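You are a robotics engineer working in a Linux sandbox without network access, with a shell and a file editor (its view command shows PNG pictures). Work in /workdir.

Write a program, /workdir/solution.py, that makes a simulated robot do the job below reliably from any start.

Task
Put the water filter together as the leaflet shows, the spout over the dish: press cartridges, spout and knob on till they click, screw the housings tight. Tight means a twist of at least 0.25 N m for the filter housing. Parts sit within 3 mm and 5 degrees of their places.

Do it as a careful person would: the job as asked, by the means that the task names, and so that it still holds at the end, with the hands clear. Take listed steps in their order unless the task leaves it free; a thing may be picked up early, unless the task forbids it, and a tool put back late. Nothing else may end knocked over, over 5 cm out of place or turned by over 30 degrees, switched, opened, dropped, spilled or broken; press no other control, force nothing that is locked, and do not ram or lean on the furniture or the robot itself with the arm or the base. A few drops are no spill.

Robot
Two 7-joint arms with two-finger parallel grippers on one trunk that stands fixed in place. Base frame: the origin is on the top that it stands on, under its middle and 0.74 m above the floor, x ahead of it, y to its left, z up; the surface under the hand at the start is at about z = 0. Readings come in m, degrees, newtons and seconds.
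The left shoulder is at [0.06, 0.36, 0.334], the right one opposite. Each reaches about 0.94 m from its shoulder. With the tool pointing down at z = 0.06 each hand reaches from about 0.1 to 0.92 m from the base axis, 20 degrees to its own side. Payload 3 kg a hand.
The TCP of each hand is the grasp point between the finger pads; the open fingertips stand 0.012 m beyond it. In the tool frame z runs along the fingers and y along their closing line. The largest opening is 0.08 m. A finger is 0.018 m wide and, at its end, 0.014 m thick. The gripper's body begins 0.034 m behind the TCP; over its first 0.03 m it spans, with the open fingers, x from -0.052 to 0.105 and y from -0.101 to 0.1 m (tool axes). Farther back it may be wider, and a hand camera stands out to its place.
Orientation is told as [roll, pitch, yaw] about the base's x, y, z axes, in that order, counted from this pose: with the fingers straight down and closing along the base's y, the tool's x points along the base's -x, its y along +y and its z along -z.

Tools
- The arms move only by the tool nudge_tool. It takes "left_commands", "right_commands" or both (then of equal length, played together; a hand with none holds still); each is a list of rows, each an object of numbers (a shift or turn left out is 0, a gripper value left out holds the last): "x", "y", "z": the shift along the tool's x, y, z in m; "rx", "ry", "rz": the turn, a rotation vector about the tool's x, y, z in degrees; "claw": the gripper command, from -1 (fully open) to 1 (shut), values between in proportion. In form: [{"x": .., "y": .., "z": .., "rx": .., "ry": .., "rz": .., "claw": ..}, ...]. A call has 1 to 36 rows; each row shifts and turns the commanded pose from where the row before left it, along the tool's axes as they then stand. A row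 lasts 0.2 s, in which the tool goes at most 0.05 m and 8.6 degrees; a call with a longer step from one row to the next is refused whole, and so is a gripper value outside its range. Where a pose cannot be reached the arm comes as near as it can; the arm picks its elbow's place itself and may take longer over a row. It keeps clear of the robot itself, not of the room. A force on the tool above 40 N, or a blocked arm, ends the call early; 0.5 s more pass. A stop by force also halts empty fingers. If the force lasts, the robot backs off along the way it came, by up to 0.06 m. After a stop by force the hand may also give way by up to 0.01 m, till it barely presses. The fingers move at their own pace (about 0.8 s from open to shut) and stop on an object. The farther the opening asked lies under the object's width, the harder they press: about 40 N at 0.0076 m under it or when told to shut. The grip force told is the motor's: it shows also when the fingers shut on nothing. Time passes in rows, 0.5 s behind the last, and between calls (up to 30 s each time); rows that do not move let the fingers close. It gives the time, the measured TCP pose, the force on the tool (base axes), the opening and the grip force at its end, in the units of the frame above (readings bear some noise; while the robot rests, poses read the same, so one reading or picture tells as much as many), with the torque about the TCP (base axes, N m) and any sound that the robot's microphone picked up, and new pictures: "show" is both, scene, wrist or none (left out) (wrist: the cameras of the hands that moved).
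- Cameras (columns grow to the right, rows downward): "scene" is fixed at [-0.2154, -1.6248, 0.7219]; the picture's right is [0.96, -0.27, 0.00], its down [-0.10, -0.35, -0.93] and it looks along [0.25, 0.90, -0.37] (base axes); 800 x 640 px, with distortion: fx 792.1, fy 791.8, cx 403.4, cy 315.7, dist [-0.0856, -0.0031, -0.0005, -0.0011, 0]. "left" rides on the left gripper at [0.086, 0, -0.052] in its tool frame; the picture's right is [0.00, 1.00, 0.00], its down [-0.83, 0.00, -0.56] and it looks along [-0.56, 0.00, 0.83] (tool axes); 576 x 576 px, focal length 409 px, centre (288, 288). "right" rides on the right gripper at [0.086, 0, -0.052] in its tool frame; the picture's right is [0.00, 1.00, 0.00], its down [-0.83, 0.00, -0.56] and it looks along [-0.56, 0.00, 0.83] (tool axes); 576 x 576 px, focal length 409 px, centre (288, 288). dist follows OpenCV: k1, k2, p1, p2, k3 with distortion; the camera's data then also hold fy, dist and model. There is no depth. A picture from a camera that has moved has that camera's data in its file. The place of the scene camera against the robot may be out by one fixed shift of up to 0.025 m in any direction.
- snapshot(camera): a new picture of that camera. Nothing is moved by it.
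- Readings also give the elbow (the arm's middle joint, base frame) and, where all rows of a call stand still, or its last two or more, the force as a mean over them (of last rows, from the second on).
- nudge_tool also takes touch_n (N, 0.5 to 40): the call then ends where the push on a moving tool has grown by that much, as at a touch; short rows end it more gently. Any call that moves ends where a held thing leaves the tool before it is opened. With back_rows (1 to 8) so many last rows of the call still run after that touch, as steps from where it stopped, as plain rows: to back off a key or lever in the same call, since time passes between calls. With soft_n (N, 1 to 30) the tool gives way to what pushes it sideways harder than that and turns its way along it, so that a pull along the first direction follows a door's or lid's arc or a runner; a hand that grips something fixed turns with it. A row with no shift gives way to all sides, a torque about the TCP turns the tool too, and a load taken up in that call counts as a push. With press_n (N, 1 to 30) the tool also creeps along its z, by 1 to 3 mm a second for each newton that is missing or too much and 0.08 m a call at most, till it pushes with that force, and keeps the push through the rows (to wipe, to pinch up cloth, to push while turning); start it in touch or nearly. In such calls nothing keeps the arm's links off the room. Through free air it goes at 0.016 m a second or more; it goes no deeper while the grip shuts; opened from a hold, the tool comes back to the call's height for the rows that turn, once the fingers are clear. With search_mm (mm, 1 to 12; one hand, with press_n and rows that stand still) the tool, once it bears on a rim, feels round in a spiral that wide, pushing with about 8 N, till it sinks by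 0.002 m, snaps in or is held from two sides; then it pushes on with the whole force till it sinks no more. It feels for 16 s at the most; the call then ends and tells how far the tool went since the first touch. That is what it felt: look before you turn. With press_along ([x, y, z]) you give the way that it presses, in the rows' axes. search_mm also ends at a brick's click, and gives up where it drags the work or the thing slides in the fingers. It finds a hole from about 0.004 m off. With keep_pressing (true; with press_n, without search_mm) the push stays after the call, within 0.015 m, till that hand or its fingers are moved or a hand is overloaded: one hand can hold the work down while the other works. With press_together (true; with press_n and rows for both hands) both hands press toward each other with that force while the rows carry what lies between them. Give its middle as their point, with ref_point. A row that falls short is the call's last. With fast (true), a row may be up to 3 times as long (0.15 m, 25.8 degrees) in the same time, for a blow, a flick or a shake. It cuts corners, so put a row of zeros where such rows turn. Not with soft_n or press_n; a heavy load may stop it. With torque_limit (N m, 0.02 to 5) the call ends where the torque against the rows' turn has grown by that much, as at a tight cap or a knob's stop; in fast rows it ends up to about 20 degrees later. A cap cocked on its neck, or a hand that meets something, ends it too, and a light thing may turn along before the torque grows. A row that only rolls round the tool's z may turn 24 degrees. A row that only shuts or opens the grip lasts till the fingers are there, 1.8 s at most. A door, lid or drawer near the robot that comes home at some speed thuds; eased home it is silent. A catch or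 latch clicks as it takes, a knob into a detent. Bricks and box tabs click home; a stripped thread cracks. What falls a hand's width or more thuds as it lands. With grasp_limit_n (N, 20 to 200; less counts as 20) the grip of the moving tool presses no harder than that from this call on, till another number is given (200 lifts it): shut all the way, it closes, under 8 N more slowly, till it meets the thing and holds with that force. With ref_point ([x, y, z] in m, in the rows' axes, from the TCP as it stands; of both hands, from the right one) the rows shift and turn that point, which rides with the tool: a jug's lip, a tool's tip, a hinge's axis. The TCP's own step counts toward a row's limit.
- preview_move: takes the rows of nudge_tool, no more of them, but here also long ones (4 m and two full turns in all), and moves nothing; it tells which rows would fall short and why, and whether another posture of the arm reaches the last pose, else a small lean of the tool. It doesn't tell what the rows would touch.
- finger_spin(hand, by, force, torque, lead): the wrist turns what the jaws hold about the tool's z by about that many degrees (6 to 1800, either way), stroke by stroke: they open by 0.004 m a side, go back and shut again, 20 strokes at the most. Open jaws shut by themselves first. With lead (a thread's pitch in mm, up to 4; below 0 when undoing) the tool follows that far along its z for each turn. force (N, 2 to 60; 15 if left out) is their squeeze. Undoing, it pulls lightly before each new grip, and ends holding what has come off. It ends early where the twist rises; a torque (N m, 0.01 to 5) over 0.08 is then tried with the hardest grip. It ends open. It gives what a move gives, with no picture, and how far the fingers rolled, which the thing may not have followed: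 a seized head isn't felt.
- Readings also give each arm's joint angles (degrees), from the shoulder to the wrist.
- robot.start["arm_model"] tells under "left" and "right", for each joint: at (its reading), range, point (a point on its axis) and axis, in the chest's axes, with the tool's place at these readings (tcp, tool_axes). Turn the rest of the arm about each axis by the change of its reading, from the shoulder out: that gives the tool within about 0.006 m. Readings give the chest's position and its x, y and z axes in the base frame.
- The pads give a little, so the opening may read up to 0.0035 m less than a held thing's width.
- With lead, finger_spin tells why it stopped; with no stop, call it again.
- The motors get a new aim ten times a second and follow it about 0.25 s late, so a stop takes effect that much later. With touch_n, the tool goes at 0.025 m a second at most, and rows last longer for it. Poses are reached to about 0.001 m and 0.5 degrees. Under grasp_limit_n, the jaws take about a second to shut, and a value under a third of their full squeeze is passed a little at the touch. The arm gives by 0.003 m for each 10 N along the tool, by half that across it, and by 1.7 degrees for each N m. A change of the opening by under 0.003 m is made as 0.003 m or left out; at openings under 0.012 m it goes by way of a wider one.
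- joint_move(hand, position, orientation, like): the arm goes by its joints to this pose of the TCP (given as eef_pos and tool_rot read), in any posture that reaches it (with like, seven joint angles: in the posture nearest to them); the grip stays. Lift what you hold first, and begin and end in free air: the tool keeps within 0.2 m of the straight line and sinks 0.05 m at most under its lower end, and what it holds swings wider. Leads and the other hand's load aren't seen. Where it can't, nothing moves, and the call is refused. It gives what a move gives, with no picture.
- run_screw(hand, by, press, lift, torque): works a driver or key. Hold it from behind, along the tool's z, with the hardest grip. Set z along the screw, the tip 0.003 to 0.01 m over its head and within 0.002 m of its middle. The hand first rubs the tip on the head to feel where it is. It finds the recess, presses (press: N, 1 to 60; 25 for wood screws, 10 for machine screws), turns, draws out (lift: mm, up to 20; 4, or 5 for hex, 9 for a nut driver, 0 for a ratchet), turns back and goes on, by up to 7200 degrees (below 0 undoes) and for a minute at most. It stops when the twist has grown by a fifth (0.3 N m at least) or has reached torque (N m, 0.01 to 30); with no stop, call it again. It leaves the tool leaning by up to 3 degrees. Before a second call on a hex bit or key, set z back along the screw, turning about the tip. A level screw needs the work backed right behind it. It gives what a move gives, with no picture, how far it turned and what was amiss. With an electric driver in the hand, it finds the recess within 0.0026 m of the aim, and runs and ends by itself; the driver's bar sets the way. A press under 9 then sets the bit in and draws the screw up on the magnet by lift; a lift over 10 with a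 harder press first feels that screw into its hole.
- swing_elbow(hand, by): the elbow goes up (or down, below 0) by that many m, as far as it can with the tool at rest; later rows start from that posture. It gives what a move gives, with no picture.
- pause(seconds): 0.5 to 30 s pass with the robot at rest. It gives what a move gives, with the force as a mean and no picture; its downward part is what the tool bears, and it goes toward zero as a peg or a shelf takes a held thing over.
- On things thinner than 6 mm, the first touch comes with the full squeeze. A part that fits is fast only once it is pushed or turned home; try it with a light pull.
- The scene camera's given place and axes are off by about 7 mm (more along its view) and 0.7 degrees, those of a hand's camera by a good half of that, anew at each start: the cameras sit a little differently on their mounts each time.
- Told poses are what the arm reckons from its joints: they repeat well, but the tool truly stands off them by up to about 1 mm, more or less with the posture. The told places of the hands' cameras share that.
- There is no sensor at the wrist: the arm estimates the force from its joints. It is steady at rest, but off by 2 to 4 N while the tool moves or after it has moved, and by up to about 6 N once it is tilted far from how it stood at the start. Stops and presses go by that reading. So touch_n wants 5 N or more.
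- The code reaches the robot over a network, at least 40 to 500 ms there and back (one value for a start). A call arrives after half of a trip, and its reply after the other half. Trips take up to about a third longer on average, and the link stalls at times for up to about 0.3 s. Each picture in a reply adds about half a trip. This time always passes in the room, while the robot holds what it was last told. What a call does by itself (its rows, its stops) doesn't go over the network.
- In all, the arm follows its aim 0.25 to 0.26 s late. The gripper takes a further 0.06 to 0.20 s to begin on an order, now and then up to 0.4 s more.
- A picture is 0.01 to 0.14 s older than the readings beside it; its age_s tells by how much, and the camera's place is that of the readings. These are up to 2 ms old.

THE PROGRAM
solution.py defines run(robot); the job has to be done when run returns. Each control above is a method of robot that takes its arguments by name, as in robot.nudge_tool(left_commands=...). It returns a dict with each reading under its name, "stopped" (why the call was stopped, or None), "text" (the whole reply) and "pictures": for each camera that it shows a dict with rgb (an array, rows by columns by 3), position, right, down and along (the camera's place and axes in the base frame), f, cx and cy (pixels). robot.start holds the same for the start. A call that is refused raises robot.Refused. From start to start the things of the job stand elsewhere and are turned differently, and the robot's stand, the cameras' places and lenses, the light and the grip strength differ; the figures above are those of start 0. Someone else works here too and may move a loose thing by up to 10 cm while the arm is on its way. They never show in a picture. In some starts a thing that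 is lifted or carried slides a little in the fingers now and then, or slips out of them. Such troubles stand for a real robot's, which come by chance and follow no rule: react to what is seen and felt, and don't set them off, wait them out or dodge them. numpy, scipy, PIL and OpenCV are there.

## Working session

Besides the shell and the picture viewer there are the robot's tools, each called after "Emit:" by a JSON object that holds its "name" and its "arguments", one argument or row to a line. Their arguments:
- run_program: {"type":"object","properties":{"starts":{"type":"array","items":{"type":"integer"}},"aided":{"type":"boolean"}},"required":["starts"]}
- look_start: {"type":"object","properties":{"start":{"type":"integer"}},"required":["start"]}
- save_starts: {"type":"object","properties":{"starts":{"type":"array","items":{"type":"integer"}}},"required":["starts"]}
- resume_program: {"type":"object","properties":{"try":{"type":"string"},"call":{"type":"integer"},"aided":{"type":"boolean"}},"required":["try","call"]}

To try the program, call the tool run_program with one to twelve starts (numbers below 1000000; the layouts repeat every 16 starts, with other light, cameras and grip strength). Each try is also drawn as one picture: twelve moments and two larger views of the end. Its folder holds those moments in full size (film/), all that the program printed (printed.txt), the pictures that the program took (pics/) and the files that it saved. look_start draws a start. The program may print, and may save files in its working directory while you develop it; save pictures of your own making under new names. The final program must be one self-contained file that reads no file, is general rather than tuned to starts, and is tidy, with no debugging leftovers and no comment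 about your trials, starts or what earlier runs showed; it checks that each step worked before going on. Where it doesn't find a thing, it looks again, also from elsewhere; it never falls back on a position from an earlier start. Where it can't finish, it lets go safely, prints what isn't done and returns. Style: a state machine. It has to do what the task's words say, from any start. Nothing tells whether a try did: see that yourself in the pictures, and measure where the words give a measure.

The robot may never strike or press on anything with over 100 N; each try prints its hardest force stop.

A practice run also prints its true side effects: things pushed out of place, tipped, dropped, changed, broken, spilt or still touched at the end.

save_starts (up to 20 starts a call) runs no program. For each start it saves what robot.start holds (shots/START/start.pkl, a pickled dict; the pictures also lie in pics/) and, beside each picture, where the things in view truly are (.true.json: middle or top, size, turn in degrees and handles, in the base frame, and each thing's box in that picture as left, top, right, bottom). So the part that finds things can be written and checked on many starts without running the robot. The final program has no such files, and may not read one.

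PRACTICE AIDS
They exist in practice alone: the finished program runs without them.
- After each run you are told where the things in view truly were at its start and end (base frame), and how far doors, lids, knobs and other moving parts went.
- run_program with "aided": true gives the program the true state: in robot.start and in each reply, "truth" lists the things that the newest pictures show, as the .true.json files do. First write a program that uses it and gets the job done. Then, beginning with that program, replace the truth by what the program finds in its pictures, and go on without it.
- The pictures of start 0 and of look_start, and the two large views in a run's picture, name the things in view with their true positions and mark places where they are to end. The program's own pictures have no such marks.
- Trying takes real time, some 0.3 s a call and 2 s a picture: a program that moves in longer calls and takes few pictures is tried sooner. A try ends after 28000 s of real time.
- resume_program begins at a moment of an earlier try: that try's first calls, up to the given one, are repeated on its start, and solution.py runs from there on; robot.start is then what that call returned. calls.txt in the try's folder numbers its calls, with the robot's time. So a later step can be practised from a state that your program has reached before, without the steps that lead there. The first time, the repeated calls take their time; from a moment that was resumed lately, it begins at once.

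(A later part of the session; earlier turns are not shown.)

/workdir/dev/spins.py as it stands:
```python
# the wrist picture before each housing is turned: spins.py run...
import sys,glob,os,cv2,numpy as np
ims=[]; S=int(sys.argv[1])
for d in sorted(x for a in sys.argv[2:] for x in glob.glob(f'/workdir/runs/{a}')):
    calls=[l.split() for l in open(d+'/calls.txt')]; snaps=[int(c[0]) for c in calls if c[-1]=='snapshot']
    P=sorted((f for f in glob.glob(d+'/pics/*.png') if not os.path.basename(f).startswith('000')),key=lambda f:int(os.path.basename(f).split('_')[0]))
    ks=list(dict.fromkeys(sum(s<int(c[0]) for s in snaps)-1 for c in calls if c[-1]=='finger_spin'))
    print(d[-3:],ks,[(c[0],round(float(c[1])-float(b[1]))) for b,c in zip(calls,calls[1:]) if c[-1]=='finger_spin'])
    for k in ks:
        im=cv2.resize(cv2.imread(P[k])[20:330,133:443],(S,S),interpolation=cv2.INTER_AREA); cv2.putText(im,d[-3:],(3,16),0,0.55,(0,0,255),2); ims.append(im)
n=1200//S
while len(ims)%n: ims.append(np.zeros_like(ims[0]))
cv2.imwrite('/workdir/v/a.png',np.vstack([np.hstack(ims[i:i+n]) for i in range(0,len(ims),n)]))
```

Emit:
{"name": "run_program", "arguments": {
  "starts": [343,344,345,346,347,348,349,350,351,352]
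}}

```text
start 343: the program ran to its end; ended at 1742 s after 753 calls; force stops 0; side effects: none; picture: runs/087_start343/film.png
truly, at the start (base frame, m): seal ring middle [0.508, -0.092, 0.004], turned 140.0 degrees; seal ring middle [0.257, -0.168, 0.004], turned -98.0 degrees; seal ring middle [0.189, -0.264, 0.004], turned 82.0 degrees; drip dish middle [0.27, -0.415, 0.01], turned -18.0 degrees; sediment cartridge middle [0.34, 0.233, 0.017], turned -30.0 degrees; filter housing middle [0.309, 0.042, 0.028], turned -111.0 degrees; carbon cartridge middle [0.408, 0.355, 0.017], turned -97.0 degrees; filter housing middle [0.279, 0.385, 0.028], turned -48.0 degrees; filter housing middle [0.466, 0.188, 0.028], turned 145.0 degrees; spout middle [0.464, -0.286, 0.014], turned 108.0 degrees; tap knob middle [0.33, -0.118, 0.013], turned -88.0 degrees; leaflet middle [0.677, 0.007, 0.133], turned -90.0 degrees; spout rest middle [0.4, -0.35, 0.014], turned -90.0 degrees
truly, at the end (base frame, m): seal ring middle [0.418, -0.1, 0.034], turned 144.0 degrees; seal ring middle [0.417, -0.015, 0.034], turned -92.0 degrees; seal ring middle [0.417, 0.07, 0.034], turned 91.0 degrees; drip dish middle [0.39, -0.172, 0.032], turned -60.0 degrees; filter housing middle [0.418, -0.015, 0.087], turned 149.0 degrees; filter housing middle [0.418, -0.1, 0.087], turned 162.0 degrees; filter housing middle [0.418, 0.07, 0.087], turned 117.0 degrees; spout middle [0.421, -0.172, 0.105], turned -90.0 degrees; tap knob middle [0.43, -0.228, 0.043], turned 48.0 degrees
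Setback: the fingers met something
Setback: stopped in row 32 (left hand): the held thing left the tool; the commanded pose is now the measured one
Setback: it found no way there; nothing moved
Setback: stopped in row 22 (left hand): the held thing left the tool; the commanded pose is now the measured one
Setback: stopped in row 12 (right hand): the held thing left the tool; the commanded pose is now the measured one

start 344: the program ran to its end; ended at 1329 s after 563 calls; force stops 0; side effects: none; picture: runs/087_start344/film.png
truly, at the start (base frame, m): seal ring middle [0.5, -0.196, 0.004], turned 17.0 degrees; seal ring middle [0.232, -0.12, 0.004], turned 38.0 degrees; seal ring middle [0.204, -0.015, 0.004], turned 6.0 degrees; drip dish middle [0.109, -0.245, 0.01], turned -4.0 degrees; sediment cartridge middle [0.494, -0.039, 0.017], turned 100.0 degrees; filter housing middle [0.272, 0.125, 0.028], turned 32.0 degrees; carbon cartridge middle [0.484, 0.073, 0.017], turned 11.0 degrees; filter housing middle [0.439, 0.143, 0.028], turned 10.0 degrees; filter housing middle [0.409, 0.256, 0.028], turned -81.0 degrees; spout middle [0.392, -0.521, 0.009], turned -150.0 degrees; tap knob middle [0.318, 0.003, 0.013], turned -37.0 degrees; leaflet middle [0.666, -0.103, 0.133], turned -89.0 degrees; spout rest middle [0.325, -0.426, 0.014], turned -114.0 degrees
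truly, at the end (base frame, m): seal ring middle [0.417, -0.15, 0.034], turned 19.0 degrees; seal ring middle [0.417, -0.064, 0.034], turned 45.0 degrees; seal ring middle [0.418, 0.021, 0.034], turned 6.0 degrees; drip dish middle [0.389, -0.222, 0.032], turned -128.0 degrees; filter housing middle [0.418, 0.02, 0.087], turned 163.0 degrees; filter housing middle [0.418, -0.065, 0.087], turned 165.0 degrees; filter housing middle [0.418, -0.15, 0.087], turned 162.0 degrees; spout middle [0.421, -0.222, 0.105], turned -90.0 degrees; tap knob middle [0.43, -0.278, 0.043], turned 38.0 degrees
Setback: the seal ring isn't on its seat
Setback: the way is out of reach
Setback: the dish has slid in the fingers
Setback: the place isn't free

start 345: the program ran to its end; ended at 1342 s after 558 calls; force stops 1, the hardest at 40 N; side effects: none; picture: runs/087_start345/film.png
truly, at the start (base frame, m): seal ring middle [0.5, 0.154, 0.004], turned 32.0 degrees; seal ring middle [0.249, 0.15, 0.004], turned 155.0 degrees; seal ring middle [0.498, -0.078, 0.004], turned 168.0 degrees; drip dish middle [0.302, -0.37, 0.01], turned -4.0 degrees; sediment cartridge middle [0.282, 0.008, 0.017], turned -120.0 degrees; filter housing middle [0.361, 0.161, 0.028], turned -171.0 degrees; carbon cartridge middle [0.326, 0.351, 0.017], turned -114.0 degrees; filter housing middle [0.498, 0.305, 0.028], turned 169.0 degrees; mineral cartridge middle [0.167, 0.103, 0.017], turned 147.0 degrees; filter housing middle [0.189, 0.255, 0.028], turned -108.0 degrees; spout middle [0.512, -0.007, 0.014], turned 77.0 degrees; tap knob middle [0.44, -0.448, 0.013], turned 105.0 degrees; leaflet middle [0.669, -0.06, 0.133], turned -90.0 degrees; spout rest middle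 [0.4, -0.35, 0.014], turned -90.0 degrees
truly, at the end (base frame, m): seal ring middle [0.418, 0.07, 0.034], turned 27.0 degrees; seal ring middle [0.419, -0.014, 0.034], turned 158.0 degrees; seal ring middle [0.418, -0.1, 0.034], turned 163.0 degrees; drip dish middle [0.389, -0.172, 0.032], turned -109.0 degrees; filter housing middle [0.418, 0.07, 0.087], turned 119.0 degrees; filter housing middle [0.418, -0.015, 0.087], turned -121.0 degrees; filter housing middle [0.418, -0.1, 0.087], turned -125.0 degrees; spout middle [0.421, -0.172, 0.105], turned -90.0 degrees; tap knob middle [0.43, -0.228, 0.043], turned 61.0 degrees
Setback: the housing isn't where it was

start 346: the program ran to its end; ended at 1837 s after 696 calls; force stops 1, the hardest at 40 N; side effects: none; picture: runs/087_start346/film.png
truly, at the start (base frame, m): seal ring middle [0.198, 0.112, 0.004], turned -96.0 degrees; seal ring middle [0.128, -0.118, 0.004], turned -31.0 degrees; seal ring middle [0.202, 0.021, 0.004], turned 180.0 degrees; drip dish middle [0.496, -0.134, 0.01], turned 124.0 degrees; sediment cartridge middle [0.201, 0.349, 0.017], turned -107.0 degrees; filter housing middle [0.256, 0.212, 0.028], turned 7.0 degrees; carbon cartridge middle [0.337, 0.308, 0.017], turned -100.0 degrees; filter housing middle [0.517, 0.233, 0.028], turned 94.0 degrees; mineral cartridge middle [0.303, 0.064, 0.017], turned -55.0 degrees; filter housing middle [0.097, 0.181, 0.028], turned 5.0 degrees; spout middle [0.219, -0.106, 0.009], turned 49.0 degrees; tap knob middle [0.508, 0.025, 0.013], turned 164.0 degrees; leaflet middle [0.669, -0.005, 0.133], turned -91.0 degrees; spout rest middle [0.4, -0.25, 0.014], turned -90.0 degrees
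truly, at the end (base frame, m): seal ring middle [0.418, 0.085, 0.034], turned -98.0 degrees; seal ring middle [0.418, 0.171, 0.034], turned -19.0 degrees; seal ring middle [0.419, 0.0, 0.034], turned -179.0 degrees; drip dish middle [0.389, -0.073, 0.032], turned 80.0 degrees; filter housing middle [0.418, 0.0, 0.087], turned 149.0 degrees; filter housing middle [0.418, 0.17, 0.087], turned -148.0 degrees; filter housing middle [0.418, 0.085, 0.087], turned -157.0 degrees; spout middle [0.421, -0.072, 0.105], turned -90.0 degrees; tap knob middle [0.43, -0.128, 0.043], turned 135.0 degrees

start 347: the program ran to its end; ended at 1425 s after 560 calls; force stops 0; side effects: none; picture: runs/087_start347/film.png
truly, at the start (base frame, m): seal ring middle [0.248, 0.044, 0.004], turned -7.0 degrees; seal ring middle [0.182, -0.059, 0.004], turned -52.0 degrees; seal ring middle [0.306, -0.1, 0.004], turned 95.0 degrees; drip dish middle [0.306, -0.302, 0.01], turned -94.0 degrees; sediment cartridge middle [0.327, -0.006, 0.017], turned -86.0 degrees; filter housing middle [0.308, 0.165, 0.028], turned -172.0 degrees; carbon cartridge middle [0.512, 0.242, 0.017], turned -63.0 degrees; filter housing middle [0.329, 0.31, 0.028], turned -142.0 degrees; mineral cartridge middle [0.331, 0.079, 0.043], turned 179.0 degrees; filter housing middle [0.155, 0.129, 0.028], turned -106.0 degrees; spout middle [0.18, -0.17, 0.009], turned -154.0 degrees; tap knob middle [0.524, -0.107, 0.013], turned 123.0 degrees; leaflet middle [0.663, -0.108, 0.133], turned -88.0 degrees; spout rest middle [0.4, -0.35, 0.014], turned -90.0 degrees
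truly, at the end (base frame, m): seal ring middle [0.418, 0.07, 0.034], turned 2.0 degrees; seal ring middle [0.418, -0.015, 0.034], turned -49.0 degrees; seal ring middle [0.418, -0.1, 0.034], turned 95.0 degrees; drip dish middle [0.389, -0.173, 0.032], turned 161.0 degrees; filter housing middle [0.418, -0.1, 0.087], turned -159.0 degrees; filter housing middle [0.418, -0.015, 0.087], turned 167.0 degrees; filter housing middle [0.418, 0.07, 0.087], turned 104.0 degrees; spout middle [0.421, -0.172, 0.105], turned -90.0 degrees; tap knob middle [0.43, -0.228, 0.043], turned 32.0 degrees

start 348: the program ran to its end; ended at 1470 s after 599 calls; force stops 0; side effects: none; picture: runs/087_start348/film.png
truly, at the start (base frame, m): seal ring middle [0.293, -0.167, 0.004], turned 147.0 degrees; seal ring middle [0.515, -0.125, 0.004], turned -162.0 degrees; seal ring middle [0.513, -0.265, 0.004], turned 6.0 degrees; drip dish middle [0.195, -0.278, 0.01], turned -122.0 degrees; sediment cartridge middle [0.228, 0.224, 0.017], turned -21.0 degrees; filter housing middle [0.587, 0.253, 0.028], turned -45.0 degrees; carbon cartridge middle [0.195, -0.033, 0.017], turned 178.0 degrees; filter housing middle [0.205, 0.297, 0.028], turned -91.0 degrees; mineral cartridge middle [0.291, 0.079, 0.017], turned 68.0 degrees; filter housing middle [0.405, 0.241, 0.028], turned -147.0 degrees; spout middle [0.49, -0.133, 0.075], turned 162.0 degrees; tap knob middle [0.188, -0.101, 0.013], turned 96.0 degrees; leaflet middle [0.669, -0.06, 0.133], turned -90.0 degrees; spout rest middle [0.4, -0.35, 0.014], turned -90.0 degrees
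truly, at the end (base frame, m): seal ring middle [0.419, -0.101, 0.034], turned 138.0 degrees; seal ring middle [0.418, 0.071, 0.034], turned -162.0 degrees; seal ring middle [0.418, -0.016, 0.034], turned 4.0 degrees; drip dish middle [0.389, -0.172, 0.032], turned 151.0 degrees; filter housing middle [0.418, -0.015, 0.087], turned 179.0 degrees; filter housing middle [0.418, -0.1, 0.087], turned 115.0 degrees; filter housing middle [0.418, 0.07, 0.087], turned 164.0 degrees; spout middle [0.421, -0.172, 0.105], turned -91.0 degrees; tap knob middle [0.43, -0.228, 0.043], turned 75.0 degrees
Setback: stopped in row 8 (left hand): the held thing left the tool; the commanded pose is now the measured one
Setback: the green cartridge has slid in the fingers
Setback: stopped in row 4 (right hand): the held thing left the tool; the commanded pose is now the measured one

start 349: the program ran to its end; ended at 1368 s after 601 calls; force stops 0; side effects: none; picture: runs/087_start349/film.png
truly, at the start (base frame, m): seal ring middle [0.507, 0.211, 0.004], turned -77.0 degrees; seal ring middle [0.153, 0.144, 0.004], turned -96.0 degrees; seal ring middle [0.297, 0.099, 0.004], turned 76.0 degrees; drip dish middle [0.2, -0.228, 0.01], turned -48.0 degrees; sediment cartridge middle [0.555, 0.42, 0.017], turned 142.0 degrees; filter housing middle [0.432, 0.523, 0.028], turned 95.0 degrees; carbon cartridge middle [0.387, 0.407, 0.017], turned -136.0 degrees; filter housing middle [0.268, 0.349, 0.028], turned 136.0 degrees; mineral cartridge middle [0.2, 0.471, 0.017], turned -137.0 degrees; filter housing middle [0.289, 0.215, 0.028], turned 82.0 degrees; spout middle [0.479, -0.229, 0.015], turned -124.0 degrees; tap knob middle [0.546, -0.135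, 0.013], turned -99.0 degrees; leaflet middle [0.669, 0.14, 0.133], turned -90.0 degrees; spout rest middle [0.47, -0.179, 0.014], turned -90.0 degrees
truly, at the end (base frame, m): seal ring middle [0.418, 0.099, 0.034], turned -64.0 degrees; seal ring middle [0.419, 0.27, 0.034], turned -94.0 degrees; seal ring middle [0.419, 0.185, 0.034], turned 76.0 degrees; drip dish middle [0.389, 0.029, 0.032], turned -92.0 degrees; filter housing middle [0.418, 0.185, 0.087], turned -108.0 degrees; filter housing middle [0.418, 0.1, 0.087], turned -166.0 degrees; filter housing middle [0.418, 0.27, 0.087], turned -137.0 degrees; spout middle [0.421, 0.028, 0.105], turned -90.0 degrees; tap knob middle [0.43, -0.028, 0.043], turned -145.0 degrees
Setback: the seal ring isn't where it was
Setback: the spout isn't where it was

start 350: the program ran to its end; ended at 1408 s after 568 calls; force stops 0; side effects: none; picture: runs/087_start350/film.png
truly, at the start (base frame, m): seal ring middle [0.187, 0.276, 0.004], turned 7.0 degrees; seal ring middle [0.315, 0.009, 0.004], turned -175.0 degrees; drip dish middle [0.421, -0.495, 0.01], turned -106.0 degrees; sediment cartridge middle [0.382, 0.325, 0.017], turned 67.0 degrees; filter housing middle [0.185, -0.068, 0.028], turned 7.0 degrees; carbon cartridge middle [0.173, 0.039, 0.017], turned -134.0 degrees; filter housing middle [0.303, 0.196, 0.028], turned -27.0 degrees; mineral cartridge middle [0.324, 0.101, 0.017], turned 64.0 degrees; filter housing middle [0.52, 0.139, 0.028], turned 160.0 degrees; tap knob middle [0.274, -0.072, 0.013], turned 140.0 degrees; leaflet middle [0.586, -0.154, 0.133], turned -97.0 degrees; spout rest middle [0.4, -0.35, 0.014], turned -90.0 degrees
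truly, at the end (base frame, m): seal ring middle [0.418, 0.07, 0.034], turned 10.0 degrees; seal ring middle [0.418, -0.101, 0.034], turned -96.0 degrees; seal ring middle [0.417, -0.015, 0.034], turned -173.0 degrees; drip dish middle [0.39, -0.172, 0.032], turned -132.0 degrees; filter housing middle [0.418, -0.015, 0.087], turned -148.0 degrees; filter housing middle [0.418, -0.1, 0.087], turned -119.0 degrees; filter housing middle [0.418, 0.07, 0.087], turned 76.0 degrees; spout middle [0.421, -0.172, 0.105], turned -90.0 degrees; tap knob middle [0.43, -0.228, 0.043], turned 35.0 degrees

start 351: the program ran to its end; ended at 1258 s after 547 calls; force stops 0; side effects: none; picture: runs/087_start351/film.png
truly, at the start (base frame, m): seal ring middle [0.3, -0.075, 0.004], turned -16.0 degrees; seal ring middle [0.217, 0.167, 0.004], turned 130.0 degrees; seal ring middle [0.238, -0.329, 0.004], turned -137.0 degrees; drip dish middle [0.33, -0.47, 0.01], turned 25.0 degrees; sediment cartridge middle [0.299, 0.055, 0.017], turned -76.0 degrees; filter housing middle [0.304, 0.282, 0.028], turned -177.0 degrees; carbon cartridge middle [0.545, 0.37, 0.017], turned -66.0 degrees; filter housing middle [0.057, 0.2, 0.028], turned 134.0 degrees; mineral cartridge middle [0.162, 0.028, 0.017], turned -88.0 degrees; filter housing middle [0.428, 0.283, 0.028], turned 120.0 degrees; spout middle [0.313, -0.147, 0.015], turned -95.0 degrees; tap knob middle [0.504, -0.132, 0.013], turned 19.0 degrees; leaflet middle [0.655, -0.027, 0.133], turned -87.0 degrees; spout rest middle [0.4, -0.35, 0.014], turned -90.0 degrees
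truly, at the end (base frame, m): seal ring middle [0.417, -0.015, 0.034], turned -16.0 degrees; seal ring middle [0.418, 0.07, 0.034], turned 129.0 degrees; seal ring middle [0.418, -0.099, 0.034], turned -132.0 degrees; drip dish middle [0.39, -0.172, 0.032], turned 9.0 degrees; filter housing middle [0.418, -0.015, 0.087], turned -152.0 degrees; filter housing middle [0.418, -0.1, 0.087], turned -135.0 degrees; filter housing middle [0.418, 0.07, 0.087], turned -124.0 degrees; spout middle [0.421, -0.172, 0.105], turned -90.0 degrees; tap knob middle [0.43, -0.228, 0.043], turned -25.0 degrees

start 352: the program ran to its end; ended at 1438 s after 622 calls; force stops 0; side effects: none; picture: runs/087_start352/film.png
truly, at the start (base frame, m): seal ring middle [0.104, -0.149, 0.004], turned -34.0 degrees; seal ring middle [0.191, -0.5, 0.004], turned -36.0 degrees; seal ring middle [0.212, -0.297, 0.004], turned -8.0 degrees; drip dish middle [0.302, -0.499, 0.01], turned -41.0 degrees; sediment cartridge middle [0.461, 0.128, 0.017], turned -101.0 degrees; carbon cartridge middle [0.325, 0.126, 0.017], turned 12.0 degrees; filter housing middle [0.142, 0.055, 0.028], turned -158.0 degrees; mineral cartridge middle [0.327, 0.322, 0.017], turned 171.0 degrees; filter housing middle [0.504, 0.273, 0.028], turned -45.0 degrees; spout middle [0.419, -0.09, 0.075], turned -102.0 degrees; tap knob middle [0.267, -0.135, 0.013], turned 117.0 degrees; leaflet middle [0.619, -0.11, 0.133], turned -90.0 degrees; spout rest middle [0.35, -0.4, 0.014], turned -90.0 degrees
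truly, at the end (base frame, m): seal ring middle [0.367, -0.066, 0.034], turned 156.0 degrees; seal ring middle [0.368, 0.02, 0.034], turned -33.0 degrees; seal ring middle [0.368, -0.15, 0.034], turned 40.0 degrees; drip dish middle [0.338, -0.221, 0.032], turned -41.0 degrees; filter housing middle [0.368, -0.15, 0.087], turned 175.0 degrees; filter housing middle [0.368, 0.02, 0.087], turned -109.0 degrees; filter housing middle [0.368, -0.065, 0.087], turned 103.0 degrees; spout middle [0.371, -0.222, 0.105], turned -89.0 degrees; tap knob middle [0.38, -0.278, 0.043], turned -92.0 degrees; tea basket middle [0.25, 0.8, 0.031], turned -90.0 degrees
Setback: the seal ring isn't on its seat
Setback: the black cartridge isn't where it was
Setback: the arm fell short
```

```bash
cd /workdir && cmp solution.py keep/solution_087.py && cmp solution.py runs/087_start343/solution.py && echo same; grep -n "pickle\|open(" solution.py; grep -n "^import\|^from" solution.py; python3 dev/spins.py 150 '087_*' >/dev/null; grep -c "Not done" runs/087_*/printed.txt; grep -h "left the tool" runs/087_*/printed.txt | wc -l
```

```text
same
1510:def in_the_open(pose, level):
1552:    return np.concatenate([[pose], straight(pose, corner, 3), straight(corner, in_the_open(corner, level), 7)])
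1877:        way_out = np.stack([tools[best], entries, in_the_open(entries, 0)], 1)[:, None]
2367:            arm.go(in_the_open(arm.pose, LEVELS[-2]))
2:import itertools
3:import math
4:from dataclasses import dataclass, replace
5:from enum import Enum, auto
6:from functools import cached_property, lru_cache, partial
8:import cv2
9:import numpy as np
10:from scipy.ndimage import map_coordinates
11:from scipy.spatial import ConvexHull
12:from scipy.spatial.transform import Rotation
runs/087_start343/printed.txt:0
runs/087_start344/printed.txt:0
runs/087_start345/printed.txt:0
runs/087_start346/printed.txt:0
runs/087_start347/printed.txt:0
runs/087_start348/printed.txt:0
runs/087_start349/printed.txt:0
runs/087_start350/printed.txt:0
runs/087_start351/printed.txt:0
runs/087_start352/printed.txt:0
5
```

View /workdir/v/a.png

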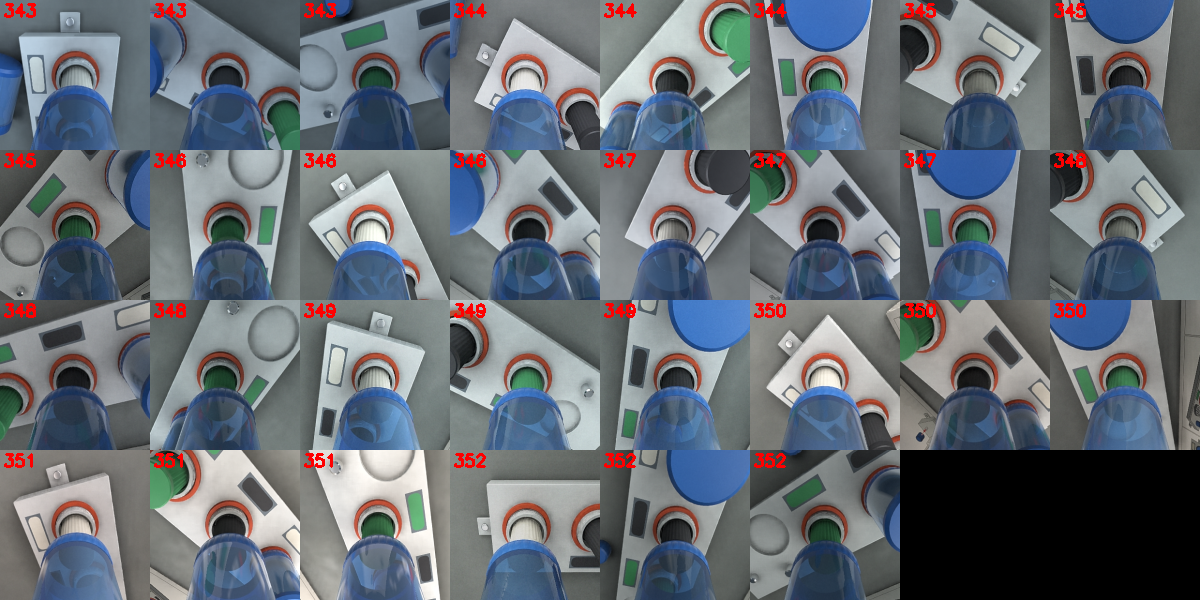

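View /workdir/runs/087_start343/film.png

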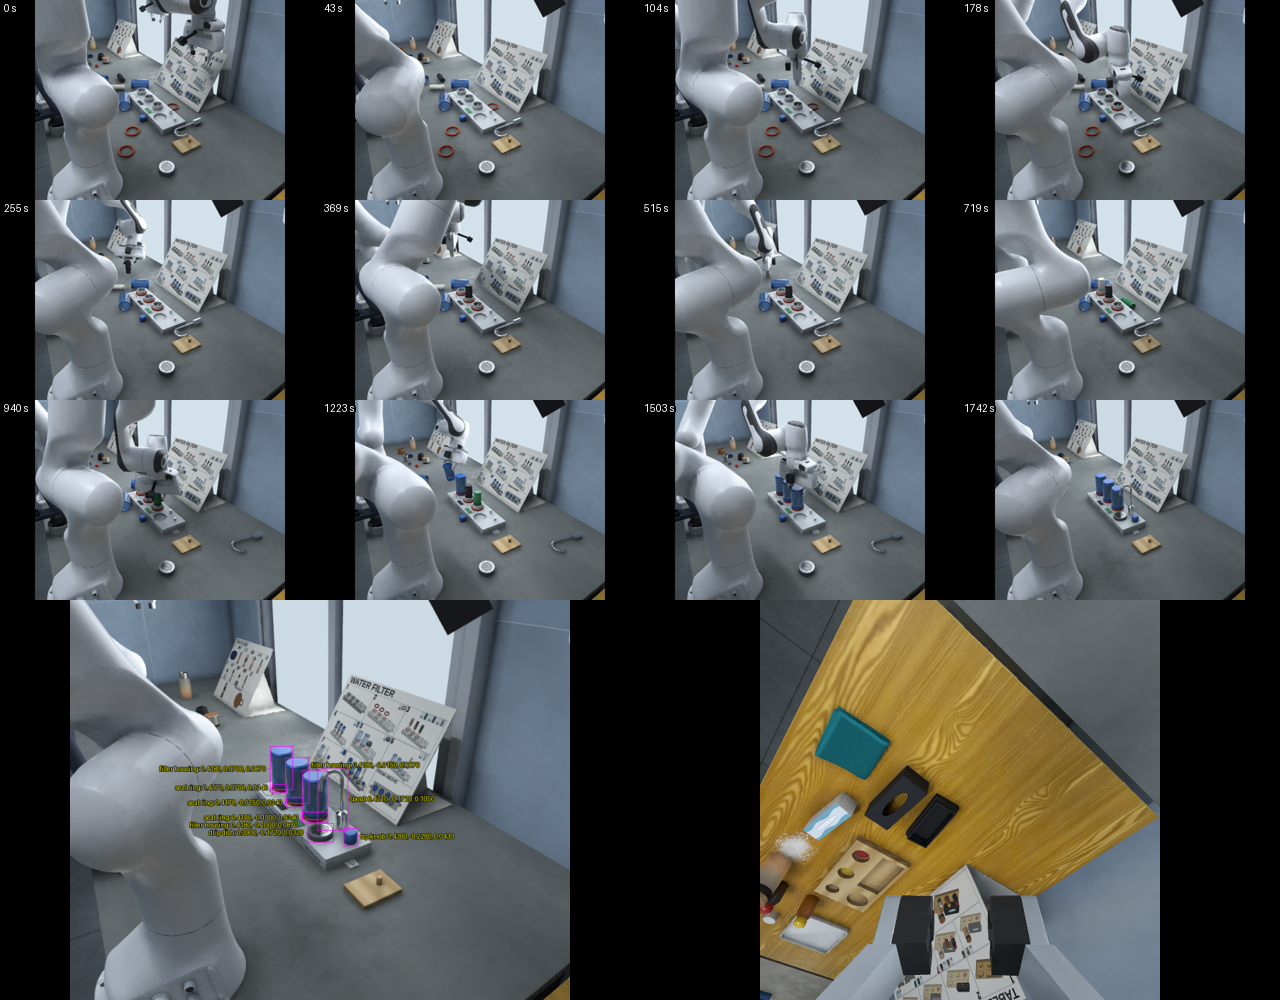

